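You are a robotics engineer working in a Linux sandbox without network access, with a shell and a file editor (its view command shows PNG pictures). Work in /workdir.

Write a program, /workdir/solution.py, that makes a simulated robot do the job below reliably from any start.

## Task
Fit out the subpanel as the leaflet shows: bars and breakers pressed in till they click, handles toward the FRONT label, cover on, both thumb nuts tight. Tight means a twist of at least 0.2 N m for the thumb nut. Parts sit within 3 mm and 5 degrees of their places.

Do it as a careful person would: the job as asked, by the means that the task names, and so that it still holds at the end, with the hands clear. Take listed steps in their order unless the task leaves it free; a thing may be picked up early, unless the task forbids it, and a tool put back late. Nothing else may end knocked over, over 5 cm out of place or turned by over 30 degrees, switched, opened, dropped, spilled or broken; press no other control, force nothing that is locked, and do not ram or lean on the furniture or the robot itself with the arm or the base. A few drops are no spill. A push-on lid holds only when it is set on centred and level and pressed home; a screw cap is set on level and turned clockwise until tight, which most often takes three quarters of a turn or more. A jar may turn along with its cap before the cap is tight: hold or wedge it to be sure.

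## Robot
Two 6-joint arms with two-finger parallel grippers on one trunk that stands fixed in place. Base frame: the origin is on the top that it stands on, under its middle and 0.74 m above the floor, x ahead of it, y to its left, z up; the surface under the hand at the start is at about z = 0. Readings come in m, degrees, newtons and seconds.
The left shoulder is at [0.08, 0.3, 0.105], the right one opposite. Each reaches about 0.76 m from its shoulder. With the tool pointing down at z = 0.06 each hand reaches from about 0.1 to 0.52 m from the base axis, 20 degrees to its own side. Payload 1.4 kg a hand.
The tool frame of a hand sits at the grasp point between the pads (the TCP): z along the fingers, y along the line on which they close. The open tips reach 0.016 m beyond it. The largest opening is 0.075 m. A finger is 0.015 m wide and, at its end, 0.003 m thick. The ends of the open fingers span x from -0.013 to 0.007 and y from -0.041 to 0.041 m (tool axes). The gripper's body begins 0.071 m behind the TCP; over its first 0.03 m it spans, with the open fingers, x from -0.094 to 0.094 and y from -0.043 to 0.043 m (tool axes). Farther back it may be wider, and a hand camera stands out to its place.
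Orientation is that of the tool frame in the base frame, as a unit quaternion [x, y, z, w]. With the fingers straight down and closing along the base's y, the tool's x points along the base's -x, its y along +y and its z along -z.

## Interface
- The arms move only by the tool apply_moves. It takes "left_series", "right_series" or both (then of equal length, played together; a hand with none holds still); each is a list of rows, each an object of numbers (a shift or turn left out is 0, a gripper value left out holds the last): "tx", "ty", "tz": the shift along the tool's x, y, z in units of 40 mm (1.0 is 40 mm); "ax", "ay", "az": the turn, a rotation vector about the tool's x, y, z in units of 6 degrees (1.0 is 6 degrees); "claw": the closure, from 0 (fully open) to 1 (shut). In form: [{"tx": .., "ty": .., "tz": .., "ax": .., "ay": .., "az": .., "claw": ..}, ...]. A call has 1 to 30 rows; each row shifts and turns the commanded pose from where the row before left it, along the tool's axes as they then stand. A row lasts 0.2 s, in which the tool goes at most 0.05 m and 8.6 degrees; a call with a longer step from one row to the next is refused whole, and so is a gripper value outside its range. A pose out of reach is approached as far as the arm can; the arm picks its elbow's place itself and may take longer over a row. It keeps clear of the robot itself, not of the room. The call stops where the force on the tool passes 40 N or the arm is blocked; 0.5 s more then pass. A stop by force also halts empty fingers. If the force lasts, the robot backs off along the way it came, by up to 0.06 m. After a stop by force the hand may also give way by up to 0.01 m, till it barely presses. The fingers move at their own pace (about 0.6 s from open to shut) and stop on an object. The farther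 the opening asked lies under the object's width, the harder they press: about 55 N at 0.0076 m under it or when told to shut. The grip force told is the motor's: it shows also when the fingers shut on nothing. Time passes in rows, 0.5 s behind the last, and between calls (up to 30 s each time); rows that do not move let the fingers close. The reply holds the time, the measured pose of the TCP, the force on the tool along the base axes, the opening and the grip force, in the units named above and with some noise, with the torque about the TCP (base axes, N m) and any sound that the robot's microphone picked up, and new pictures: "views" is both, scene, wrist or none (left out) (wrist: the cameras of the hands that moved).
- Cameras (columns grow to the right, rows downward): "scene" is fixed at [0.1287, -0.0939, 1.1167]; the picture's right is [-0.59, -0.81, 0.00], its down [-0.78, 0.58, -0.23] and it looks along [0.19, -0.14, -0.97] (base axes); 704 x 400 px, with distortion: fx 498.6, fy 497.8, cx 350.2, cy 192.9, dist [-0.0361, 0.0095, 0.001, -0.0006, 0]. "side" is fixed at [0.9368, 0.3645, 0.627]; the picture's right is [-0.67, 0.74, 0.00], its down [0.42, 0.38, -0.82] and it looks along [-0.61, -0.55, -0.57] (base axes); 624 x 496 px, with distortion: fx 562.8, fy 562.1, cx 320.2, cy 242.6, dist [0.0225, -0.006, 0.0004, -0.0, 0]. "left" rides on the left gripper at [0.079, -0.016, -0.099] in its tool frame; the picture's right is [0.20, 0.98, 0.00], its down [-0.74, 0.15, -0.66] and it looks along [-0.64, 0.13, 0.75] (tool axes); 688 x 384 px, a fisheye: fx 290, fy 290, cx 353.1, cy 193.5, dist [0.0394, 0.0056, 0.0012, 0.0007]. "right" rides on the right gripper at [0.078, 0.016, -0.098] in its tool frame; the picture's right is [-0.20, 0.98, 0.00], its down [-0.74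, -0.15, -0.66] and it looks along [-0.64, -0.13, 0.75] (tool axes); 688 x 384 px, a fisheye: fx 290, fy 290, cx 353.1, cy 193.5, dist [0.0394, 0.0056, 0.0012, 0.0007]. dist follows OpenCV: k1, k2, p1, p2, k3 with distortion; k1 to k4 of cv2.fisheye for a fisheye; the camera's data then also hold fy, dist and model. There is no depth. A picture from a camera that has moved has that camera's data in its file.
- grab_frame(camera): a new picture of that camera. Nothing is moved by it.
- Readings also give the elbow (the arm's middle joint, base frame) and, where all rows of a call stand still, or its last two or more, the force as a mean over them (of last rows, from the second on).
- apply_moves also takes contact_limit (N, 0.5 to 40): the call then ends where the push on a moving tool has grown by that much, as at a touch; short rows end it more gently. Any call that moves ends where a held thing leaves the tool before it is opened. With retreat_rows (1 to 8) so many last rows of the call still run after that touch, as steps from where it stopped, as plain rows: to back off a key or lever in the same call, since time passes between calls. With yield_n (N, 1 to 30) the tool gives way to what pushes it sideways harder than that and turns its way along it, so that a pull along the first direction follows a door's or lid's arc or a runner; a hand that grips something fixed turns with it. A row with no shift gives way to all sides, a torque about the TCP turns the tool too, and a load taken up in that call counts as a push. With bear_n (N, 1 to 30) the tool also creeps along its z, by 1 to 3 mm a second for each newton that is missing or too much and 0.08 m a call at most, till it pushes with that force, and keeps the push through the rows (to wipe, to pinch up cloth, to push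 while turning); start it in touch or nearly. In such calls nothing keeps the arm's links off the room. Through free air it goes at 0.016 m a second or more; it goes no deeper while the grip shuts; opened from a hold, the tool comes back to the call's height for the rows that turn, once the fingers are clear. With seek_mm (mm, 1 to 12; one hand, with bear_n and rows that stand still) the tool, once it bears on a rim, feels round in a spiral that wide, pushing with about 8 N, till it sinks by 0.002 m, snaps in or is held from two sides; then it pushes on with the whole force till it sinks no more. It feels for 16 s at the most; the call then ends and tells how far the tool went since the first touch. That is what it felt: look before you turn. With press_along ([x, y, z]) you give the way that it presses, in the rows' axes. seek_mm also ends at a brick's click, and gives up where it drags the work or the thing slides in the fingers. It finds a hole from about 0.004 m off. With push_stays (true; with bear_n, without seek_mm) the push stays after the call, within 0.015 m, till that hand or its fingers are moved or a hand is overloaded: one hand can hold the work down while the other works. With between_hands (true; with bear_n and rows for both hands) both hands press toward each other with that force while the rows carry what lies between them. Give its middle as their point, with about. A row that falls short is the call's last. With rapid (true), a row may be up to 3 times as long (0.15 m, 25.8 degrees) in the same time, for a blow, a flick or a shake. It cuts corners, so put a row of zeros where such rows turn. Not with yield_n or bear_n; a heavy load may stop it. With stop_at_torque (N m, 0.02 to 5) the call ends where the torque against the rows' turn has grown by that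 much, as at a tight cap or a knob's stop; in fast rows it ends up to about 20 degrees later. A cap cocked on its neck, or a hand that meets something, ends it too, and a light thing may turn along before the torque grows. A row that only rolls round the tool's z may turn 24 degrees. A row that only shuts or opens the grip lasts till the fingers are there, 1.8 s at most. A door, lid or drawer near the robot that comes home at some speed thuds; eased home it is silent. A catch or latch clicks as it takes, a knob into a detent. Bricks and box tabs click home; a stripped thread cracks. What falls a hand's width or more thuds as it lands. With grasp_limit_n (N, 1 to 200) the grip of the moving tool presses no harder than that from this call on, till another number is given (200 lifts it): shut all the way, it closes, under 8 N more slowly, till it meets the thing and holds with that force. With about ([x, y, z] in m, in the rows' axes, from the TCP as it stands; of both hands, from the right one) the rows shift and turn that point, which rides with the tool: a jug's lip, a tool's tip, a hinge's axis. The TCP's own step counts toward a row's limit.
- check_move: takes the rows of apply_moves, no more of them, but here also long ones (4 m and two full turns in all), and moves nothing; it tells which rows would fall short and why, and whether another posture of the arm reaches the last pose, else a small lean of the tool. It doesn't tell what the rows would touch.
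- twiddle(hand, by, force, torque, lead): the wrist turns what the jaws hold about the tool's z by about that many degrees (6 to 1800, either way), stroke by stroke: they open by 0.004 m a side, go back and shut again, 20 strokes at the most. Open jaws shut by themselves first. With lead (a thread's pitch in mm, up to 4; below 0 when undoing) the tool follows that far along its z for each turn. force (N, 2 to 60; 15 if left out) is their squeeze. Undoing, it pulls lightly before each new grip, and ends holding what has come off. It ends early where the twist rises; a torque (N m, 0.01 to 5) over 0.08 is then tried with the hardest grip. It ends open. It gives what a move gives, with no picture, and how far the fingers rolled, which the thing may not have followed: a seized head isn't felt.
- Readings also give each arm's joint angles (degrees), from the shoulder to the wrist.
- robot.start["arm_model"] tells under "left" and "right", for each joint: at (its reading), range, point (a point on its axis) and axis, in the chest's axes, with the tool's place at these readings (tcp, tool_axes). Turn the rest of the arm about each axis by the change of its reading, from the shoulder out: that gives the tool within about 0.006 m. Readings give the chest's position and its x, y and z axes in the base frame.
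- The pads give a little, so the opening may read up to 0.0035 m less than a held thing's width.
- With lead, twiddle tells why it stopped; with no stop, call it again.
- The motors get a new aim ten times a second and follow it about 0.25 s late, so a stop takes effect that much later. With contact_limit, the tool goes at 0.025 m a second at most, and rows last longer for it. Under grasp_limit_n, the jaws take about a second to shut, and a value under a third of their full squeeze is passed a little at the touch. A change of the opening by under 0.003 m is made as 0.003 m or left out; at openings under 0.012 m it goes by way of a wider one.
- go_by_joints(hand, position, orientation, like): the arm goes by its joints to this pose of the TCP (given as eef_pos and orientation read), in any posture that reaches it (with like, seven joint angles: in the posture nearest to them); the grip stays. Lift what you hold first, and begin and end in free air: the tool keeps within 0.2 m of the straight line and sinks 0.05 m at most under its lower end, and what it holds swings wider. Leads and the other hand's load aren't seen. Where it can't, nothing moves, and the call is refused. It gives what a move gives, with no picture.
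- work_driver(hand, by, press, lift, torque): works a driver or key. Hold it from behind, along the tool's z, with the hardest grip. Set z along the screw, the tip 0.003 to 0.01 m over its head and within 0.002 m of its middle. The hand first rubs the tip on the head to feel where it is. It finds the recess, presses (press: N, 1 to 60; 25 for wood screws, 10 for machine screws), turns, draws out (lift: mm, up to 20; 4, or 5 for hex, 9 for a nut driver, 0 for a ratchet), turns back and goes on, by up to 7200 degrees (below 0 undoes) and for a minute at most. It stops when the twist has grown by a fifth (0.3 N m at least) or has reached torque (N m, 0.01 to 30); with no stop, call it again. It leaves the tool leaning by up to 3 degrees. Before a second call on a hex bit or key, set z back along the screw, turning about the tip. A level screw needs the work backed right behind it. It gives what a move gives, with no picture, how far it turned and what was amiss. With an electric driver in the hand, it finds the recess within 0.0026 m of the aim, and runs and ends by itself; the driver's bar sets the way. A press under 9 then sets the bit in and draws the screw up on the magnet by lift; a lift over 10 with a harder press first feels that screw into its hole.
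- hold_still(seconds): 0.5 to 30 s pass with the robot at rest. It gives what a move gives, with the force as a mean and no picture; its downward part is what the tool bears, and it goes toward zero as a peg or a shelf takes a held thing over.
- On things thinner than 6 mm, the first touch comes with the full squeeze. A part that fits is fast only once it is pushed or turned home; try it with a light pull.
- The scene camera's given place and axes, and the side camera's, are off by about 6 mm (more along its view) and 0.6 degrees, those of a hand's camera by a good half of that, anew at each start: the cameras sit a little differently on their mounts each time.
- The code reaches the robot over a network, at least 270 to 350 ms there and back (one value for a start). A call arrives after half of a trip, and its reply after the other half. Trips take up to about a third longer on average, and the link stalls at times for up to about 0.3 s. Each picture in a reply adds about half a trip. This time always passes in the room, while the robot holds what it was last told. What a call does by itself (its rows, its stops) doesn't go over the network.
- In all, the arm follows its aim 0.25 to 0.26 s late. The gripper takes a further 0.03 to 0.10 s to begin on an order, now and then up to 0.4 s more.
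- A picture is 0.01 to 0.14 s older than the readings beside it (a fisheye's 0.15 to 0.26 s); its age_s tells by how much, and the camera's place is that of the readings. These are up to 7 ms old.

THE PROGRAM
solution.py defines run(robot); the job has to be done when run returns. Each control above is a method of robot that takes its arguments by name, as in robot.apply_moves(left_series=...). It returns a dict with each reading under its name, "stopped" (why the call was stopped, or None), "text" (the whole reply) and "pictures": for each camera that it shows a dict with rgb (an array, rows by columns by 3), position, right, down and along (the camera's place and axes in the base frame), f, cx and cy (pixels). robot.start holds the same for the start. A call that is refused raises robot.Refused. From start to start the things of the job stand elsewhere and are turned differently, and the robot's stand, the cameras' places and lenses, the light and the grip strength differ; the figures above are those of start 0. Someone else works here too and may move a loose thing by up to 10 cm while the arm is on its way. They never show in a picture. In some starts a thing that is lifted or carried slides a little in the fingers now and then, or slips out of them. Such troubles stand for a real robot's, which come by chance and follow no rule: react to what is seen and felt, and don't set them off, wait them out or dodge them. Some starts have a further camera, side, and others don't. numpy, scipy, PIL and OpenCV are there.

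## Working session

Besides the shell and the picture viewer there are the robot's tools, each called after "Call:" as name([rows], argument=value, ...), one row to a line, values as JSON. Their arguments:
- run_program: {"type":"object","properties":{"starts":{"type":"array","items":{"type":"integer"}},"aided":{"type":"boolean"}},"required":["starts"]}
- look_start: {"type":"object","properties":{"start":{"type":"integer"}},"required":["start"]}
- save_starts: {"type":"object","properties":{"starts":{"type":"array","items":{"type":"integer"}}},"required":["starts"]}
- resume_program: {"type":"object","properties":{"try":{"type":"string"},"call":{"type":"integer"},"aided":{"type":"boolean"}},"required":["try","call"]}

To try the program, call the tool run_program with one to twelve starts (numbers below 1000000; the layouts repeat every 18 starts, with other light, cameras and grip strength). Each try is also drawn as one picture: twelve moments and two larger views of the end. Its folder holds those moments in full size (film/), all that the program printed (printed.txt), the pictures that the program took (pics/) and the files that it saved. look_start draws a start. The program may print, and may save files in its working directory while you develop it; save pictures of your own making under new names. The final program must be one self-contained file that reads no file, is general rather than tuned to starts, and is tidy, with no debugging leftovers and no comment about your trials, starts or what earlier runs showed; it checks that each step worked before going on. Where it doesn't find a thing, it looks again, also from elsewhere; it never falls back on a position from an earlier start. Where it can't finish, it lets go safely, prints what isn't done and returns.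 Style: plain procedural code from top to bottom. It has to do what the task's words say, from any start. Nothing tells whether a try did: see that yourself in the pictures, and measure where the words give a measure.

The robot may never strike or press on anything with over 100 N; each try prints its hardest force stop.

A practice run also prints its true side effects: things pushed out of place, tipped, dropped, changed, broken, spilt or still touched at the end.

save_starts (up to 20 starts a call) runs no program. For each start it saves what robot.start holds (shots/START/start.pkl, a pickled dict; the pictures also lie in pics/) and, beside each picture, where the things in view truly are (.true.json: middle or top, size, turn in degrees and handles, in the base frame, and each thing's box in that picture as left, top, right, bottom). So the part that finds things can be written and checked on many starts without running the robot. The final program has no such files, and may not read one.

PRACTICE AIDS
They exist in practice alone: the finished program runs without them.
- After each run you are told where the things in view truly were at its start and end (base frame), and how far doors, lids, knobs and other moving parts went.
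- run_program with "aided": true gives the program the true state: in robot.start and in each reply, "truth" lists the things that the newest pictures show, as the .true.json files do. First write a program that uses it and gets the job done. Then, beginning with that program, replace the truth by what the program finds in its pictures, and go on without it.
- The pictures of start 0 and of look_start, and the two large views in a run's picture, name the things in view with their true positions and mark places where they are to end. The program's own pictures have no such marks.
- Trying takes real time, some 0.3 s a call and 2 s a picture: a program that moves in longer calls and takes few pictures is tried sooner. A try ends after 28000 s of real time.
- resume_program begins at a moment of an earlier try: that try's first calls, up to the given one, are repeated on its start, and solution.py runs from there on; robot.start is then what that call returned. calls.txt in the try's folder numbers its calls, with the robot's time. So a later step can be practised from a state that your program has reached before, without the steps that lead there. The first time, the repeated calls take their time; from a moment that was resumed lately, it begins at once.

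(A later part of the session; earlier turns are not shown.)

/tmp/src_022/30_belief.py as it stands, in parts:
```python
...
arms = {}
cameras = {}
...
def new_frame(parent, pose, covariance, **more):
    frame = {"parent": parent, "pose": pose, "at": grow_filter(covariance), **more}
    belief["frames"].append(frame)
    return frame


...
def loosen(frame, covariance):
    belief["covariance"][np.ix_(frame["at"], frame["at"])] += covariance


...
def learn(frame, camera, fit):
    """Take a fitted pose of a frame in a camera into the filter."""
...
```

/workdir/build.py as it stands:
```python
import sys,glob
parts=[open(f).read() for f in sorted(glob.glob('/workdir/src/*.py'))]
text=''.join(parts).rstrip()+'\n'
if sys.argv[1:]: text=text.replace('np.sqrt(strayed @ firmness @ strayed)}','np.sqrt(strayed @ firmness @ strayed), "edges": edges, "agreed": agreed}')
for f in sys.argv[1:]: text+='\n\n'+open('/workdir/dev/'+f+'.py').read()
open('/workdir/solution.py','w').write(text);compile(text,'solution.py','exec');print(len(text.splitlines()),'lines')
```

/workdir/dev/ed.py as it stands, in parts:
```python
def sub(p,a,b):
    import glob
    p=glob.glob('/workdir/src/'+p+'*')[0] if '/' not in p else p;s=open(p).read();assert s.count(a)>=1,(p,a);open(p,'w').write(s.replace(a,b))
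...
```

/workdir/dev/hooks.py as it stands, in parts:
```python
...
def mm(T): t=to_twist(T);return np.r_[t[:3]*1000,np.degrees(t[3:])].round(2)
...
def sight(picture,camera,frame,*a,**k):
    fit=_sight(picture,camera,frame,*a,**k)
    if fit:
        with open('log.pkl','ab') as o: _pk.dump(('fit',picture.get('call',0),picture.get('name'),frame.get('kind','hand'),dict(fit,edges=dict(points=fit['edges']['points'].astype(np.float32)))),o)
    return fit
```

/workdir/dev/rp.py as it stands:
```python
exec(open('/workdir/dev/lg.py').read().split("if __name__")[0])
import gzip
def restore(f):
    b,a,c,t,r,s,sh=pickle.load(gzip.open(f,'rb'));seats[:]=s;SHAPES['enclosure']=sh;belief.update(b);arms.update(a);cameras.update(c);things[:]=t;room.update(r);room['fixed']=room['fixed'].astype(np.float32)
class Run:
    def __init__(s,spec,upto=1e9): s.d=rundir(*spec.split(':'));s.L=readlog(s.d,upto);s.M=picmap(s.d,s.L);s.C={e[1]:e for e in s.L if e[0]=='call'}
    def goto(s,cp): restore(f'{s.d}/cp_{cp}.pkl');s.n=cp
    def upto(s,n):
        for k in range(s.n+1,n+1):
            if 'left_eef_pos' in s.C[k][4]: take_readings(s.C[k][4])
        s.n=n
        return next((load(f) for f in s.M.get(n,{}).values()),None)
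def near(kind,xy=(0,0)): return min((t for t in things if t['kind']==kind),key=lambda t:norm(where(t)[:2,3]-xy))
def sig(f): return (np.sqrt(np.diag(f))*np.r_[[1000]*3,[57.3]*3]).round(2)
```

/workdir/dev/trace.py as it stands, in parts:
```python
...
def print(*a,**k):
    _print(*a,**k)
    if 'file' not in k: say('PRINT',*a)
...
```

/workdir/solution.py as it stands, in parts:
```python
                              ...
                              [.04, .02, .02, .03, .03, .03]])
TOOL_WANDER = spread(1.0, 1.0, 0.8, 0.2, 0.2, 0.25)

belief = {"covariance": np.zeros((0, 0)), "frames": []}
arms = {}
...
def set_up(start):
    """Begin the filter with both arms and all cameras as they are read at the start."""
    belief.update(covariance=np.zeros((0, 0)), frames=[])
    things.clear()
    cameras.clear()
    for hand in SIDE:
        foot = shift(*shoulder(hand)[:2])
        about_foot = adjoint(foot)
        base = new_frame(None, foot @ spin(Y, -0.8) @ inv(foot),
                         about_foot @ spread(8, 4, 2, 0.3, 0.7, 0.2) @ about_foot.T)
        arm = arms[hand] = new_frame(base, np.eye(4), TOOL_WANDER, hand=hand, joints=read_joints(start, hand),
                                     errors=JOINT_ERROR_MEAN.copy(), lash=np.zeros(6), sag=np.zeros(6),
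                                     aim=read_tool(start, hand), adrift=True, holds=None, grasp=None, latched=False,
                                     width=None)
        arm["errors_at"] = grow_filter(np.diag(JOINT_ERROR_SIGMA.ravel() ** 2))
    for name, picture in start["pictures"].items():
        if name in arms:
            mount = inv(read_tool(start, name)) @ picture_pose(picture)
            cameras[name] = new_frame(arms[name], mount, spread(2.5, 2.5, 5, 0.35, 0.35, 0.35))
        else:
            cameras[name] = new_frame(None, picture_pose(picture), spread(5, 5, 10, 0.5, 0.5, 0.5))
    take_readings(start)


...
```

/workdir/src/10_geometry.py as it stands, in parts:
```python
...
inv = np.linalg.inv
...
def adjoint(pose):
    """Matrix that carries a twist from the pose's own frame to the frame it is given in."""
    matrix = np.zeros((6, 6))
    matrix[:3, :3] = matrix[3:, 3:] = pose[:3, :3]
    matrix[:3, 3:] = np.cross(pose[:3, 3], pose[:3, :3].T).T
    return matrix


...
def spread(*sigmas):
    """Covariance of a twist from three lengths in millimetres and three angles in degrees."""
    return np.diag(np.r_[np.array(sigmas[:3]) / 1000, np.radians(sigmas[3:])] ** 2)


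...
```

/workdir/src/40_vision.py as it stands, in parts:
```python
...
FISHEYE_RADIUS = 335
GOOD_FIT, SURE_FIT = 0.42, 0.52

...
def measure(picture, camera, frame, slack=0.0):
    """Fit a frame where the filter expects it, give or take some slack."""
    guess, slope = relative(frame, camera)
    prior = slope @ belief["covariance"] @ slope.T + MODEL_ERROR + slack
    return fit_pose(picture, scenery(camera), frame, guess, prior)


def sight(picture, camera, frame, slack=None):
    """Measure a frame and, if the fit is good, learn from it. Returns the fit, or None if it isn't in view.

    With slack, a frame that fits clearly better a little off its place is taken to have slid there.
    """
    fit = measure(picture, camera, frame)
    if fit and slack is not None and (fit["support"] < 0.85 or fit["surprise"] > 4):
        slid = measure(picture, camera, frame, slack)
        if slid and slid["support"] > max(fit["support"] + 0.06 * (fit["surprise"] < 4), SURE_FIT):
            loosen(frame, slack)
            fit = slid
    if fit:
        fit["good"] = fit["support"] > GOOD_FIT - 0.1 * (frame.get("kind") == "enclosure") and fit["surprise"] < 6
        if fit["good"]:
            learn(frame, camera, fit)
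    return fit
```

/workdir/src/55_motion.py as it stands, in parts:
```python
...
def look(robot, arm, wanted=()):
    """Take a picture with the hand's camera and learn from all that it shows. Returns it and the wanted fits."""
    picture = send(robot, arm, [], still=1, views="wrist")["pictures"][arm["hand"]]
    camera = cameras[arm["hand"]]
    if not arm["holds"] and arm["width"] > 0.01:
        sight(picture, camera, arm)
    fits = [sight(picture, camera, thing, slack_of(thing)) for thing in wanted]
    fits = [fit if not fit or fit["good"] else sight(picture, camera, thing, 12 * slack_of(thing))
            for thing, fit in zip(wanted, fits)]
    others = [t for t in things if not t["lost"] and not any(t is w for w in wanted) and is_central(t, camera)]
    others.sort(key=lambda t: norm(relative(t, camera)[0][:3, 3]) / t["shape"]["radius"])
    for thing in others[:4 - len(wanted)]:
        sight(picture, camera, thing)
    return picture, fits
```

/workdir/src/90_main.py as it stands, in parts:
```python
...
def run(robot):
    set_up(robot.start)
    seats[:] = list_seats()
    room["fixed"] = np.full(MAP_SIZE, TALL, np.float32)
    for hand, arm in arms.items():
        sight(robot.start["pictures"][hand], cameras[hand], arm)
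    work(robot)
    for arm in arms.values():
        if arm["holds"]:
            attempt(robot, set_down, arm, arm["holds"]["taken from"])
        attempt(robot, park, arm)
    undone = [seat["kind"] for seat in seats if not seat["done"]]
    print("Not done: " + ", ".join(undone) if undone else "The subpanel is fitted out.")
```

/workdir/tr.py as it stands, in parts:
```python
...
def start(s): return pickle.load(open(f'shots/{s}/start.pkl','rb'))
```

```bash
cd /workdir; python build.py hooks >/dev/null; cat > /tmp/t8.py <<'E'
exec(open('/workdir/dev/rp.py').read())
MOUNT=spread(2.5,2.5,5,.35,.35,.35)
for spec,hand in [('046:118','right'),('044:107','right'),('044:103','right'),('043:203','left'),('046:112','left'),('043:202','left'),('046:116','right')]:
    R=Run(spec,330)
    cps=sorted(int(os.path.basename(f)[3:-4]) for f in glob.glob(R.d+'/cp_*.pkl'))
    F=[e for e in R.L if e[0]=='fit' and e[3]=='hand' and e[2]==hand and 60<e[1]<320][::4][:7]
    print(spec,hand)
    for e in F:
        cp=max(c for c in cps if c<e[1]);R.goto(cp);p=R.upto(e[1]);arm=arms[hand];cam=cameras[hand]
        a=measure(p,cam,arm);A=adjoint(cam['pose']);b=measure(p,cam,arm,A@MOUNT@A.T)
        if a and b: print('  ',e[1],f"w {arm['width']*1000:.0f} su {a['support']:.2f} -> {b['support']:.2f} sur {b['surprise']:.1f}",mm(inv(a['pose'])@b['pose']))
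E
OMP_NUM_THREADS=1 python /tmp/t8.py
```

```text
046:118 right
   61 w 27 su 0.02 -> 0.92 sur 4.4 [  8.02   5.91 -14.23  -0.04  -0.49   0.67]
   88 w 74 su 0.31 -> 0.73 sur 3.6 [  7.17   5.5  -12.09  -0.51  -0.22   0.3 ]
   107 w 74 su 0.58 -> 0.91 sur 3.5 [  7.28   5.41 -12.08  -0.37  -0.36   0.17]
   133 w 74 su 0.50 -> 0.85 sur 3.7 [  7.1    5.48 -11.85  -0.23  -0.24   0.49]
   141 w 74 su 0.33 -> 0.78 sur 3.5 [  6.66   5.17 -11.57  -0.45  -0.26   0.27]
   149 w 74 su 0.57 -> 0.85 sur 3.3 [  7.15   5.18 -11.44  -0.01  -0.46   0.04]
   157 w 74 su 0.45 -> 0.88 sur 3.4 [  7.27   5.34 -12.11  -0.22  -0.16   0.14]
044:107 right
   64 w 75 su 0.77 -> 0.77 sur 0.9 [ 0.03 -0.07  0.02 -0.1   0.05 -0.15]
   104 w 27 su 0.98 -> 0.96 sur 0.3 [ 0.41  0.1  -0.91 -0.06 -0.03 -0.05]
   126 w 27 su 0.57 -> 0.61 sur 0.4 [ 0.31  0.13 -0.73 -0.06 -0.11  0.01]
   135 w 27 su 0.65 -> 0.68 sur 1.2 [ 0.81  0.18 -1.95 -0.05 -0.38 -0.24]
044:103 right
   64 w 75 su 0.66 -> 0.66 sur 0.9 [ 0.06 -0.06 -0.09  0.07  0.09 -0.06]
   130 w 61 su 0.81 -> 0.81 sur 1.0 [-0.27 -0.23  0.81  0.07 -0.26 -0.14]
   159 w 60 su 0.56 -> 0.60 sur 0.7 [-0.33 -0.12  0.93  0.17  0.12  0.14]
   206 w 51 su 0.83 -> 0.82 sur 0.4 [-0.01 -0.    0.05  0.02  0.12  0.04]
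   280 w 61 su 0.72 -> 0.74 sur 0.5 [ 0.05 -0.01  0.01  0.08  0.03 -0.01]
   308 w 40 su 0.62 -> 0.49 sur 6.2 [-14.82   0.59  23.21  -0.76   0.43  -0.36]
043:203 left
046:112 left
   77 w 75 su 0.51 -> 0.51 sur 0.3 [-0.05  0.    0.08  0.04 -0.04  0.01]
   123 w 75 su 0.76 -> 0.75 sur 0.5 [-0.02 -0.01 -0.05  0.02 -0.07 -0.  ]
   213 w 33 su 0.70 -> 0.71 sur 0.7 [ 0.51 -0.17 -1.01  0.1   0.12  0.01]
043:202 left
   98 w 34 su 0.92 -> 0.92 sur 0.2 [ 0.11 -0.03 -0.28 -0.    0.01 -0.02]
   295 w 75 su 0.57 -> 0.60 sur 1.1 [0.07 0.17 0.34 0.23 0.08 0.21]
046:116 right
   85 w 18 su 0.81 -> 0.83 sur 0.9 [ 0.88  0.17 -1.42  0.06  0.14  0.04]
   122 w 61 su 0.76 -> 0.74 sur 0.7 [-0.09  0.02  0.22  0.01  0.12  0.13]
   153 w 62 su 0.86 -> 0.87 sur 0.5 [ 0.03 -0.04  0.09 -0.07  0.1  -0.1 ]
   198 w 51 su 0.54 -> 0.53 sur 1.2 [-0.04 -0.27  0.26  0.17  0.02 -0.3 ]
   224 w 60 su 0.91 -> 0.90 sur 0.5 [ 0.07  0.01 -0.25 -0.08 -0.02 -0.04]
   250 w 61 su 0.85 -> 0.85 sur 0.3 [ 0.05  0.04 -0.18 -0.03  0.01  0.04]
   299 w 52 su 0.76 -> 0.78 sur 0.8 [-0.22 -0.06  0.79  0.22 -0.03  0.08]
```

```bash
cd /workdir; cat build.py; cat dev/ed.py; cat > /tmp/e1.py <<'E'
exec(open('/workdir/dev/ed.py').read())
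sub('30_','TOOL_WANDER = spread(1.0, 1.0, 0.8, 0.2, 0.2, 0.25)\n','TOOL_WANDER = spread(1.0, 1.0, 0.8, 0.2, 0.2, 0.25)\nMOUNT_ERROR = spread(2.5, 2.5, 5, 0.35, 0.35, 0.35)\n')
sub('30_','new_frame(arms[name], mount, spread(2.5, 2.5, 5, 0.35, 0.35, 0.35))','new_frame(arms[name], mount, MOUNT_ERROR)')
sub('40_','GOOD_FIT, SURE_FIT = 0.42, 0.52','GOOD_FIT, SURE_FIT, CLEAR_FIT = 0.42, 0.52, 0.65')
sub('40_','''        if fit["good"]:
            learn(frame, camera, fit)
    return fit
''','''        if fit["good"]:
            learn(frame, camera, fit)
    return fit


def sight_fingers(picture, arm):
    """Learn from the empty fingers how the camera sits on the hand. A far clearer fit overrules earlier ones."""
    camera = cameras[arm["hand"]]
    fit = measure(picture, camera, arm)
    if fit and fit["support"] < CLEAR_FIT:
        to_tool = adjoint(camera["pose"])
        afresh = measure(picture, camera, arm, to_tool @ MOUNT_ERROR @ to_tool.T)
        if afresh and afresh["support"] > max(fit["support"] + 0.25, 0.75):
            loosen(camera, MOUNT_ERROR)
            fit = afresh
    if fit and fit["support"] > CLEAR_FIT:
        learn(arm, camera, fit)
    return fit
''')
sub('55_','        sight(picture, camera, arm)\n','        sight_fingers(picture, arm)\n')
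sub('90_','sight(robot.start["pictures"][hand], cameras[hand], arm)','sight_fingers(robot.start["pictures"][hand], arm)')
E
python /tmp/e1.py; grep -n "sight(" src/*.py
cat >> dev/hooks.py <<'E'

_sight_fingers=sight_fingers
def sight_fingers(picture,arm):
    fit=_sight_fingers(picture,arm)
    if fit:
        with open('log.pkl','ab') as o: _pk.dump(('fit',picture.get('call',0),picture.get('name'),'hand',dict(fit,good=fit['support']>CLEAR_FIT,edges=dict(points=fit['edges']['points'].astype(np.float32)))),o)
    return fit
E
```

```text
import sys,glob
parts=[open(f).read() for f in sorted(glob.glob('/workdir/src/*.py'))]
text=''.join(parts).rstrip()+'\n'
if sys.argv[1:]: text=text.replace('np.sqrt(strayed @ firmness @ strayed)}','np.sqrt(strayed @ firmness @ strayed), "edges": edges, "agreed": agreed}')
for f in sys.argv[1:]: text+='\n\n'+open('/workdir/dev/'+f+'.py').read()
open('/workdir/solution.py','w').write(text);compile(text,'solution.py','exec');print(len(text.splitlines()),'lines')
def sub(p,a,b):
    import glob
    p=glob.glob('/workdir/src/'+p+'*')[0] if '/' not in p else p;s=open(p).read();assert s.count(a)>=1,(p,a);open(p,'w').write(s.replace(a,b))
def between(p,a,b,new):
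    import glob
    p=glob.glob('/workdir/src/'+p+'*')[0];s=open(p).read();i=s.index(a);j=s.index(b,i) if b else len(s);open(p,'w').write(s[:i]+new+s[j:])
src/40_vision.py:255:def sight(picture, camera, frame, slack=None):
src/55_motion.py:169:    fits = [sight(picture, camera, thing, slack_of(thing)) for thing in wanted]
src/55_motion.py:170:    fits = [fit if not fit or fit["good"] else sight(picture, camera, thing, 12 * slack_of(thing))
src/55_motion.py:175:        sight(picture, camera, thing)
src/65_finding.py:266:    sight(view["picture"], view["camera"], thing)
src/70_survey.py:81:        fit = not thing["lost"] and sight(picture, cameras["scene"], thing)
```

```bash
cd /workdir; cat src/70_survey.py src/75_planning.py
```

```text
# ---------------------------------------------------------------- surveying the table

PARKED = np.array([130.0, 10.0, 78.0, 65.0, 0.0, 0.0])
TALL = 0.21  # the height taken for what is not seen, and for things that are no part of the job


def parked_joints(arm):
    return PARKED * (SIDE[arm["hand"]], 1, 1, 1, 1, 1)


def is_parked(arm):
    return np.abs(arm["joints"] - parked_joints(arm)).max() < 15


def park(robot, arm):
    """Fold an arm up and swing it aside, out of the other's way and out of the scene camera's sight."""
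    if not is_parked(arm):
        travel(robot, arm, tool_at(arm, parked_joints(arm)))


def take_turn(robot, arm):
    """Clear the table for one arm."""
    for other in arms.values():
        if other is not arm:
            park(robot, other)


def map_feet():
    """The heights of the robot's own fixed parts: the camera's mast and the arms' feet."""
    feet = [pillar(POLE, 0.058, 0.11), pillar(POLE - (0.01, 0), 0.03, 0.6)]
    for hand in SIDE:
        feet += [pillar(shoulder(hand)[:2], 0.03, 0.14),
                 box((0, 90), 300 * SIDE[hand] + np.array([-105, 105]), (0, 12), BLACK)["points"]]
    return draw_blocks(feet)


def off_table(spots, shown, bare):
    """Which columns of the map lie beyond the table's ends: outward from where a broad strip shows no table."""
    shown, y = shown & (np.abs(spots[..., X] - 0.2) < 0.25), spots[0, :, Y]
    floor = (shown.sum(0) * CELL > 0.2) & ((shown & bare).sum(0) < 0.1 * shown.sum(0)) & (np.abs(y) > 0.41)
    floor = cv2.morphologyEx(np.uint8(floor[None]), cv2.MORPH_OPEN, np.ones((1, round(0.07 / CELL)), np.uint8))[0] > 0
    return (y < y[floor & (y < 0)].max(initial=-1) + 0.03) | (y > y[floor & (y > 0)].min(initial=1) - 0.03)


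def is_broad(patches, radius):
    """What is left of patches on the map where a disc fits into them."""
    return widen(1 - widen(1 - patches.astype(np.uint8), radius), radius)


def map_clutter(view):
    """Heights to keep above: over what the scene picture hides, and over what it shows but no known thing explains.

    The wider such a patch is, the higher it is taken to be; one of a strong colour is neither paper nor a part.
    """
    spots = MAP_CORNER + CELL * np.stack(np.indices(MAP_SIZE), -1)
    numbers = pixel_numbers(view, np.pad(spots, ((0, 0), (0, 0), (0, 1))))
    shown, known = view["shown"][numbers], (view["body"] >= 0)[numbers]
    bare = known | (misfit(view["seen"], np.multiply(TABLE, 1.3)) < 0.3)[numbers]
    odd = (np.maximum(view["odd"], busy(view))[numbers] > 0.75) & (spots[..., X] > 0.07)
    odd &= (widen(known.astype(np.uint8), 0.014) == 0) & ~off_table(spots, shown, bare)
    _, pieces, sizes, _ = cv2.connectedComponentsWithStats(odd.astype(np.uint8))
    areas = sizes[:, cv2.CC_STAT_AREA] * CELL ** 2
    shadows = np.isin(np.arange(len(areas)), pieces[widen(known.astype(np.uint8), 0.02) > 0]) & (not missing_kinds())
    odd &= (areas > np.where(shadows, 12e-4, 1.5e-4))[pieces]
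    solid_parts = 1 - is_broad(~odd, 0.026)
    room["depth in clutter"] = cv2.distanceTransform(solid_parts, cv2.DIST_L2, 3) * CELL
    heights = np.minimum(0.09 + 1.5 * room["depth in clutter"], 0.3) * solid_parts
    strangers = is_broad(solid_parts & (norm(tint_of(view["seen"]), axis=1) > 0.2)[numbers], 0.02)
    unseen = ~shown * np.select([spots[..., X] > np.where(numbers, 0.25, 0.18), spots[..., X] > 0.15], [TALL, 0.035])
    room["fixed"] = np.max([heights, TALL * strangers, unseen, map_feet()], 0).astype(np.float32)
    _, _, sizes, middles = cv2.connectedComponentsWithStats(solid_parts)
    view["specks"] = MAP_CORNER + CELL * middles[sizes[:, 2:4].max(1) * CELL < 0.13, ::-1]


def overview(robot):
    """Park both arms and take in the whole table from the scene camera."""
    for arm in arms.values():
        park(robot, arm)
    picture = robot.grab_frame(camera="scene")["pictures"]["scene"]
    for thing in things:
        fit = not thing["lost"] and sight(picture, cameras["scene"], thing)
        if thing is enclosure() and not (fit and fit["good"]) and "cover" not in missing_kinds():
            lose(thing)
    view = compare(picture, cameras["scene"])
    find(view, ["enclosure"], places_around((0.35, 0), (0.3, 0.65), 0.01))
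    find(view, ["cover"], places_around((0.35, 0), (0.3, 0.65), 0.005))
    map_clutter(view)
    return view


def viewpoint(arm, place, roll):
    """A clear pose of the tool that aims at a place from about a hand's length, as upright as can be; or None."""
    points = load_points(arm, 0.075)
    outward = place[:2] - shoulder(arm["hand"])[:2]
    heading = spin(Z, np.degrees(np.arctan2(outward[1], outward[0])))
    options = np.meshgrid(np.arange(0.0, 56, 4), (0, -30, 30, -60, 60), (0.11, 0.14, 0.18, 0.23))
    leans, turns, gaps = map(np.ravel, options)
    poses = shift(*place[:2], 0.02) @ heading @ spin(Y, -leans) @ spin(Z, roll + turns) @ DOWN @ shift(z=-gaps)
    joints = joints_for(arm, poses)
    heights = widen(height_map(), 0.025)
    clear = (headroom(heights, poses, points) > 0.015) & (arm_headroom(arm, joints, heights) > 0.01)
    clear &= self_clearance(arm, joints, points) > 0.02
    cost = np.where(clear & (room_in_joints(joints) > 2), leans + np.abs(turns) / 3 + 200 * gaps, np.inf)
    return poses[cost.argmin()] if np.isfinite(cost.min()) else None


def visit(robot, arm, place, roll):
    """Take a picture of a place with a hand's camera; None if the arm can't get there."""
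    pose = viewpoint(arm, place, roll)
    if pose is None or find_way(arm, pose) is None:
        return None
    take_turn(robot, arm)
    travel(robot, arm, pose, claw=None if arm["holds"] else 0.0)
    return look(robot, arm)[0]


def view_of(robot, place, roll):
    """A view of a place from the camera of the nearest hand that can get there, or None."""
    for arm in sorted(arms.values(), key=lambda a: norm(place - shoulder(a["hand"])[:2])):
        picture = visit(robot, arm, place, roll)
        if picture:
            return compare(picture, cameras[arm["hand"]])
    return None


def inspect(robot, place, roll):
    """Look for missing things on the table around a place."""
    view = view_of(robot, place, roll)
    if view:
        find(view, missing_kinds(), places_around(place, 0.15, 0.004))


def recover(robot, whole, part, place):
    """Look from all sides for a lost part that may lie on or against other things around a place."""
    views, finds = [], []
    for _ in range(2):
        keep_above(place, 0.15)
        room["searched"].append(place)
        views = [*views, *filter(None, (view_of(robot, place, roll) for roll in (0, 70, -70, 130, -130)))][-5:]
        if len(views) < 2:
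            return
        finds.append(likeliest_pose(whole, views, part, place))
        middle = transform(finds[-1][0], part["shape"]["middle"])[:2]
        if norm(middle - place) < 0.04:
            break
        place = middle
    pose, score = max(finds, key=lambda find: find[1])
    needed = {"cover": 0.6, "silver": 0.9, "brass": 1.3, "nut": 1.5}.get(part["kind"], 0.75)
    if score > needed + 0.1 * times_refuted(part["kind"], pose):
        reset_frame(part, None, pose, TUMBLED)
        part.update(lost=False, fallen=True)


def calibrate(robot):
    """Let each arm see the enclosure from three sides, which tells the filter how that arm errs."""
    for hand, arm in arms.items():
        for along, roll in ((0.1, 0), (0.05, 60), (0.12, -60)):
            visit(robot, arm, transform(where(enclosure()), (-SIDE[hand] * along, 0, 0)), roll)


def changes(view):
    """Places, each with a strength, where the scene picture shows a sharp change that no known thing accounts for."""
    earlier = room["complete view"] or view
    alike = view["shown"] & earlier["shown"] & ((view["body"] < 0) == (earlier["body"] < 0))
    alike &= np.abs(view["depth"] - earlier["depth"]) < 0.006
    alike = cv2.morphologyEx(np.uint8(alike).reshape(view["size"]), cv2.MORPH_CLOSE, np.ones((3, 3)))
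    ratio = np.float32(np.log((view["seen"] + 0.25) / (earlier["seen"] + 0.25))).reshape(*view["size"], 3)
    detail = norm(cv2.GaussianBlur(ratio, (0, 0), 0.8) - cv2.GaussianBlur(ratio, (0, 0), 2.5), axis=2)
    news = cv2.GaussianBlur(np.clip(detail / 0.05 - 1, 0, 2) * cv2.erode(alike, np.ones((11, 11))), (0, 0), 9)
    peaks = np.flatnonzero((news == cv2.dilate(news, np.ones((31, 31)))) & (news > 0.08))
    places = transform(view["eye"], view["rays"][peaks] * (view["depth"][peaks, None] - 0.015))
    return list(zip(places[:, :2], news.ravel()[peaks]))


def likeliest_place(view, part):
    """Where to search next for a lost part: where something has changed, where it was lost, or in the enclosure."""
    last = last_place(part)
    leads = [(last, 0.3)] + [(transform(where(enclosure()), (x, 0, 0))[:2], 0.07) for x in (-0.09, 0.09)]
    if part["kind"] != "cover":
        leads += [(place, strength * np.exp(-norm(place - last) / 0.3)) for place, strength in changes(view)]
    return max(leads, key=lambda lead: lead[1] / 5 ** sum(norm(lead[0] - p) < 0.05 for p in room["searched"]))[0]


def list_leads(view, comb):
    """Places worth a look, the likeliest first, each with the kind expected there or None.

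    They are where the scene picture suggests a missing thing or has changed, where one was lost and, to comb the
    table, everywhere.
    """
    middle = where(enclosure())[:2, 3] if enclosure() else np.array([0.3, -0.1])
    guesses = all_guesses(view, missing_kinds(), places_around((0.33, 0), (0.28, 0.7), 0.005))
    last_seen = [(last_place(t), t["kind"]) for t in things if t["lost"] and not t["seated"]]
    leads = [(g["pose"][:2, 3], g["kind"], g["score"]) for g in guesses]
    leads += [(place, None, 1.0) for place in view["specks"]] + [(place, kind, 0.2) for place, kind in last_seen]
    leads += [(place, None, strength) for place, strength in changes(view)]
    if comb:
        leads += [(place, None, 0.8 * ~view["shown"][pixel_numbers(view, [[*place, 0.0]])[0]])
                  for place in places_around(middle + (0.05, 0.06), (0.19, 0.42), 0.125)]
    doubts = [3 * max(norm(place - middle), 0.33) - score - any(norm(place - p) < 0.13 for p, _ in last_seen)
              + 0.5 * sum(norm(place - p) < 0.07 for p in room["in vain"]) for place, _, score in leads]
    return [leads[k][:2] for k in np.argsort(doubts)]


def survey(robot):
    """Find whatever is missing: follow the scene camera's leads with a hand's camera, then comb the table."""
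    for part in loose_parts():
        part["lost"] = not is_held(part) and part["kind"] not in wanted_kinds()
    view = overview(robot)
    if enclosure() and not room["calibrated"]:
        calibrate(robot)
        room["calibrated"] = True
    for lap, roll in enumerate((0, 60, -60)):
        if not missing_kinds():
            break
        visited = []
        for place, kind in list_leads(view, comb=lap > 0):
            missing, known = missing_kinds(), [where(part)[:2, 3] for part in loose_parts()]
            fresh = all(norm(place - p) > 0.07 for p in visited) and all(norm(place - p) > 0.03 for p in known)
            if fresh and len(visited) < 10 + 8 * lap and (kind in missing if kind else missing):
                inspect(robot, place, roll)
                visited.append(place)
                if len(loose_parts()) == len(known) and missing_kinds() == missing:
                    room["in vain"].append(place)
        for part in things:
            if part["lost"] and not part["seated"] and part["kind"] in missing_kinds() and enclosure():
                recover(robot, view, part, likeliest_place(view, part))
        view = overview(robot)
    room["surveyed"] = True
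    if not missing_kinds():
        room.update({"complete view": {key: view[key] for key in ("shown", "body", "depth", "seen")}, "searched": []})


# ---------------------------------------------------------------- planning
# A part goes to its seat at once where one grasp suits both ends. Else it is first set down, turned,
# tipped up or nearer, as often as it takes.

BAR_CORNER = np.array([0.04, 0.0049, 0.0])
BAR_PITCH, BAR_ROLL = 7, 20
SKEWS = np.array([0.0, -6, 6, -12, 12, -18, 18])
PINCH = shift(z=0.011)  # where the fingertips bear, in the tool frame
STOP_COST = 1.2
PLAYS = (0.008, 0.012, 0.017)  # how much wider than a part the fingers may open where there is little room


def is_due(part):
    """Whether a part belongs to the leaflet's first unfinished step."""
    step = min(seat["step"] for seat in seats if not seat["done"])
    return any(seat["kind"] == part["kind"] and seat["step"] == step for seat in seats)


def tipped(goal, pitch, roll, inset=(0, 0, 0), yaw=0.0):
    """A bar's pose in the enclosure, tipped about its leading corner, which lies so far inside and over its place."""
    signs = goal["corner"]
    corner = BAR_CORNER * signs
    return (goal["seat"]["pose"] @ shift(*corner + np.multiply(inset, (0, 0, 1) - signs))
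            @ spin(Z, yaw * signs[X] * signs[Y]) @ spin(Y, pitch * signs[X]) @ spin(X, -roll * signs[Y])
            @ shift(*-corner) @ goal["turn"])


def way_in(goal):
    """Poses in the enclosure through which a part has to pass."""
    pose, kind = goal["pose"], goal["seat"]["kind"]
    if kind in BARS:
        return [pose, *(tipped(goal, BAR_PITCH, BAR_ROLL, (0.003, 0.003, rise)) for rise in (0, 0.02))]
    if kind == "nut":
        return [shift(z=0.025) @ pose, *(pose @ spin(Z, -np.arange(30.0, 121, 30)))]
    return [pose, shift(z=0.06 if kind in PAINT else 0.03) @ pose]


def seat_goals(part):
    """The open seats for a part, each with every turn in which it may sit there.

    A bar may go in with either end first; the signs of its leading corner say which. That corner faces the breakers.
    """
    turns = {"nut": range(0, 360, 30), "brass": (0, 180), "silver": (0, 180)}.get(part["kind"], (0,))
    if part["kind"] == "cover":
        turns = (180 * ((inv(where(enclosure())) @ where(part))[X, X] < 0),)
    return [{"seat": seat, "turn": spin(Z, turn), "pose": seat["pose"] @ spin(Z, turn),
             "corner": np.array([end, -np.sign(seat["pose"][Y, 3]), 0.0])}
            for seat in seats if seat["kind"] == part["kind"] and not seat["part"]
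            for turn in turns for end in ((1, -1) if part["kind"] in BARS else (1,))]


def resting_places(part):
    """Poses in which a part could be set down: on free spots among places where things have been seen to stand."""
    ground = np.array(room["ground"] + [shoulder(hand)[:2] for hand in SIDE])
    table = widen(draw_blocks([np.c_[ground, np.ones(len(ground))]]), 0.03) > 0
    clearance = cv2.distanceTransform((table & (height_map(part) == 0)).astype(np.uint8), cv2.DIST_L2, 5) * CELL
    spots = places_around((0.33, 0), (0.2, 0.7), 0.01)
    reach = reach_to(spots)
    merits = np.minimum(clearance[cells(spots)], 0.09) - norm(spots - where(part)[:2, 3], axis=1) / 20
    merits[(clearance[cells(spots)] < part["shape"]["radius"] + 0.008) | (reach < 0.15) | (reach > 0.45)] = -1
    for other in loose_parts():
        merits[(norm(spots - where(other)[:2, 3], axis=1) < 0.13) & is_due(other) & (not is_due(part))] = -1
    for spot in room["shunned"]:
        merits[norm(spots - spot, axis=1) < 0.04] = -1
    chosen = []
    while len(chosen) < 30 and merits.max() > -1:
        chosen.append(spots[merits.argmax()])
        merits[norm(spots - chosen[-1], axis=1) < 0.045] = -1
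    return np.array([shift(*spot) @ spin(Z, yaw) @ stance for spot in chosen for yaw in range(0, 360, 20)
                     for stance in STANCES[part["kind"]]]).reshape(-1, 4, 4)


def obstacles(part):
    """Height maps with ever wider margins, each with the cost of cutting into it."""
    heights = height_map(part)
    maps = [(widen(heights, margin), price) for margin, price in ((0.003, np.inf), (0.007, 0.8), (0.014, 0.3))]
    return maps + [(widen(heights * (heights > TALL + 0.01), 0.04), 2.0)]


def tool_costs(arm, poses, points, maps, elbow_room=0.015):
    """What it costs to have the hand at these poses: more where it is cramped, infinite where it can't be."""
    costs = np.where(np.abs(poses[:, Z, Y]) < 0.35, np.arccos(np.clip(-poses[:, Z, Z], -1, 1)) / 2, np.inf)
    costs[poses[:, Z, 3] + (poses[:, Z, :3] @ points.T).min(1) < 0.001] = np.inf
    fine = np.flatnonzero(np.isfinite(costs))
    if len(fine):
        joints = joints_for(arm, poses[fine])
        spare = room_in_joints(joints)
        costs[fine] += np.where(spare > 1.5, 0.008 * np.maximum(12 - spare, 0) ** 2, np.inf)
        fine, joints = fine[spare > 1.5], joints[spare > 1.5]
        spare = self_clearance(arm, joints, points) - elbow_room
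        costs[fine] += np.where(spare > 0, 70 * np.maximum(0.02 - spare, 0), np.inf)
        for heights, price in maps:
            gaps = np.minimum(headroom(heights, poses[fine], points), arm_headroom(arm, joints, heights))
            costs[fine[gaps < 0.001]] += price
    return costs


def table_costs(arm, grasp, poses, maps):
    """What it costs to take up or set down a part at each of these poses with a grasp."""
    tools, points = poses @ grasp["pose"], hand_points(arm["hand"], grasp["opening"])
    return tool_costs(arm, tools.reshape(-1, 4, 4), points, maps).reshape(tools.shape[:-2])


def seat_costs(arm, grasp, goals, maps):
    """What it costs to put a part into each of these seats with a grasp."""
    if not grasp["final"] or not goals:
        return np.full(len(goals), np.inf)
    poses = where(enclosure()) @ np.array([way_in(goal) for goal in goals])
    points = hand_points(arm["hand"], grasp["width"])
    costs = tool_costs(arm, poses.reshape(-1, 4, 4) @ grasp["pose"], points[points[:, Z] < -0.03], maps, -0.005)
    reach = norm(poses[:, 0, :2, 3] - shoulder(arm["hand"])[:2], axis=1)
    tried = [penalty(goal["seat"], arm, grasp) for goal in goals]
    return costs.reshape(len(goals), -1).max(1) + 2 * np.abs(reach - 0.25) + tried + 1.5 * grasp["steep"]


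def penalty(subject, arm, grasp):
    """What speaks against an arm and a grasp, where they have failed with this part or seat before."""
    return sum(0.3 + 0.6 * (number == grasp["number"]) for hand, number in subject["failures"] if hand == arm["hand"])


def skewed(grasp):
    """The grasp, and the same with the fingers leaning sideways, which reaches farther."""
    return grasp["pose"] @ PINCH @ spin(X, SKEWS) @ shift(z=-np.abs(SKEWS) * 1e-4) @ inv(PINCH)


def is_thin(grasp):
    """Whether shutting the fingers rolls a part into line with them."""
    return grasp["width"] < 0.02


def leaning(part, poses, lean):
    """Poses on the table in which a part is tipped by so much, and drops back when it is let go."""
    poses = poses @ shift(*part["shape"]["middle"]) @ spin(Y, lean) @ shift(*-part["shape"]["middle"])
    return shift(z=-transform(poses, part["shape"]["points"])[..., Z].min(-1)) @ poses


def prospects(part, maps, at_once):
    """What is left to do with a part: from each way of holding it, with or without a stop, and from each stop.

    The hand can't turn a nut by a whole quarter on the table, so a nut may be let go a little short of its stance.
    """
    goals = seat_goals(part)
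    ways = [(arm, grasp) for arm in arms.values() for grasp in GRASPS[part["kind"]] if grasp["final"] or not at_once]
    places = np.zeros((0, 4, 4)) if at_once else resting_places(part)
    leans = np.array([0, -15, 15] if part["kind"] == "nut" else [0])
    stops = np.concatenate([leaning(part, places, lean) for lean in leans])
    resting = np.array([table_costs(arm, grasp, stops, maps) for arm, grasp in ways])
    onward = seating = np.array([seat_costs(arm, grasp, goals, maps).min(initial=np.inf) for arm, grasp in ways])
    for _ in range(4):
        from_places = (resting[:, :len(places)] + onward[:, None]).min(0)
        from_stops = (STOP_COST + from_places + np.abs(leans)[:, None] / 30).ravel()
        stopping = (resting + from_stops).min(1, initial=np.inf)
        onward = np.minimum(seating, stopping)
    return {"ways": ways, "seating": seating, "stopping": stopping, "stops": stops, "from stops": from_stops}


def plan_for(part, at_once):
    """The cheapest way to begin with a part: the arm, the grasp, how the fingers lean and, for a nut, the side."""
    maps = obstacles(part)
    ahead = prospects(part, maps, at_once)
    sides = spin(Z, np.arange(0.0, 360, 15 if part["kind"] == "nut" else 360))
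    totals = []
    for (arm, grasp), seating, stopping in zip(ahead["ways"], ahead["seating"], ahead["stopping"]):
        straight = (is_thin(grasp) | (np.abs(SKEWS) < 10)) & is_due(part)
        taking = table_costs(arm, {**grasp, "pose": skewed(grasp)}, where(part) @ sides[:, None], maps)
        totals.append(taking + np.abs(SKEWS) / 12 + 2 * penalty(part, arm, grasp) + 0.3 * is_parked(arm)
                      + np.where(straight, min(seating, stopping), stopping))
    way, side, skew = np.unravel_index(np.argmin(totals), np.shape(totals))
    arm, grasp = ahead["ways"][way]
    return {"cost": np.min(totals), "part": part, "arm": arm, "grasp": grasp, "approach": skewed(grasp)[skew],
            "side": sides[side]}


def makeshifts(part, arm, grasp, play, maps, random):
    """Ways to begin with a part, by a grasp that is shifted, leaned and narrowed at random, that all but fit."""
    shape, grasp = part["shape"], {**grasp, "opening": min(grasp["width"] + play, 0.075)}
    changes = random.normal(size=(4, 200)) * random.random(200)
    x, z, tilt, skew = changes * np.c_[[shape["radius"] / 2, shape["radius"] / 3, 20, 35 if is_thin(grasp) else 12]]
    pinches = grasp["pose"] @ PINCH @ shift(x, 0, z) @ spin(Y, tilt)
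    hold = depths_inside(shape, transform(pinches, np.outer((-1, 1), (0, grasp["width"] / 2 - 0.003, 0)))).min(1)
    poses, points = pinches @ spin(X, skew) @ inv(PINCH), hand_points(arm["hand"], grasp["opening"])
    tools = where(part) @ poses
    costs = tool_costs(arm, tools, points, maps[3:]) + penalty(part, arm, grasp) + norm(changes, axis=0) / 2
    for k in np.flatnonzero(np.isfinite(costs) & (hold > -0.001)):
        gap, wide_gap = (min(headroom(heights, tools[k, None], points)[0], 0.002) for heights, _ in maps[:2])
        clear = -depths_inside(shape, transform(poses[k], points)).max()
        if clear > 0.004 and gap > -0.004 and arm_headroom(arm, joints_for(arm, tools[k]), maps[1][0]) > 0:
            comfort = 400 * min(hold[k], 0.003) + 500 * gap + 100 * max(wide_gap, -0.015) + 300 * min(clear, 0.008)
            yield {"cost": costs[k] - comfort, "part": part, "arm": arm, "grasp": grasp, "approach": poses[k],
                   "side": np.eye(4)}


def makeshift_plan(parts):
    """The plan for one of these parts where they are so hemmed in that no proper grasp fits; or None."""
    plans = []
    for part in parts:
        random, maps = np.random.default_rng(len(part["failures"]) + len(room["refuted"])), obstacles(part)
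        ahead, maps = prospects(part, maps, at_once=False), [(height_map(part), 0.0), *maps]
        for ((arm, grasp), stopping), play in itertools.product(zip(ahead["ways"], ahead["stopping"]), PLAYS):
            if np.isfinite(stopping):
                plans += [{**plan, "cost": plan["cost"] + stopping / 4}
                          for plan in makeshifts(part, arm, grasp, play, maps, random)]
    return min(plans, key=lambda plan: plan["cost"], default=None)


def choose_plan(parts):
    """The plan to follow next for one of these parts; None if no hand can get at any of them."""
    for at_once, limit in ((True, STOP_COST + 0.3), (False, np.inf)):
        best = min((plan_for(part, at_once) for part in parts), key=lambda plan: plan["cost"], default=None)
        if best and best["cost"] < limit:
            return best
    return None


def grasp_in_use(arm):
    """The grasp as the part truly lies in the fingers; it is final only if it is close to one that is."""
    pose = inv(arm["holds"]["pose"])
    misses = [np.hypot(*np.divide(apart(pose, grasp["pose"]), (0.008, 14))) for grasp in GRASPS[arm["holds"]["kind"]]]
    nearest = GRASPS[arm["holds"]["kind"]][np.argmin(misses)]
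    return {**nearest, "pose": pose, "final": nearest["final"] and min(misses) < 1}


def choose_goal(arm):
    """Where to take the held part: a seat with its turn, or else a pose on the table."""
    part, grasp = arm["holds"], grasp_in_use(arm)
    goals, maps = seat_goals(part) if is_due(part) else [], obstacles(part)
    costs = seat_costs(arm, grasp, goals, maps)
    if costs.min(initial=np.inf) > STOP_COST:
        ahead = prospects(part, maps, at_once=False)
        goals += [{"seat": None, "pose": stop} for stop in ahead["stops"]]
        costs = np.r_[costs, table_costs(arm, grasp, ahead["stops"], maps) + np.minimum(ahead["from stops"], 50)]
    if np.isfinite(costs.min(initial=np.inf)):
        return goals[costs.argmin()]
    return {"seat": None, "pose": part["taken from"]}
```

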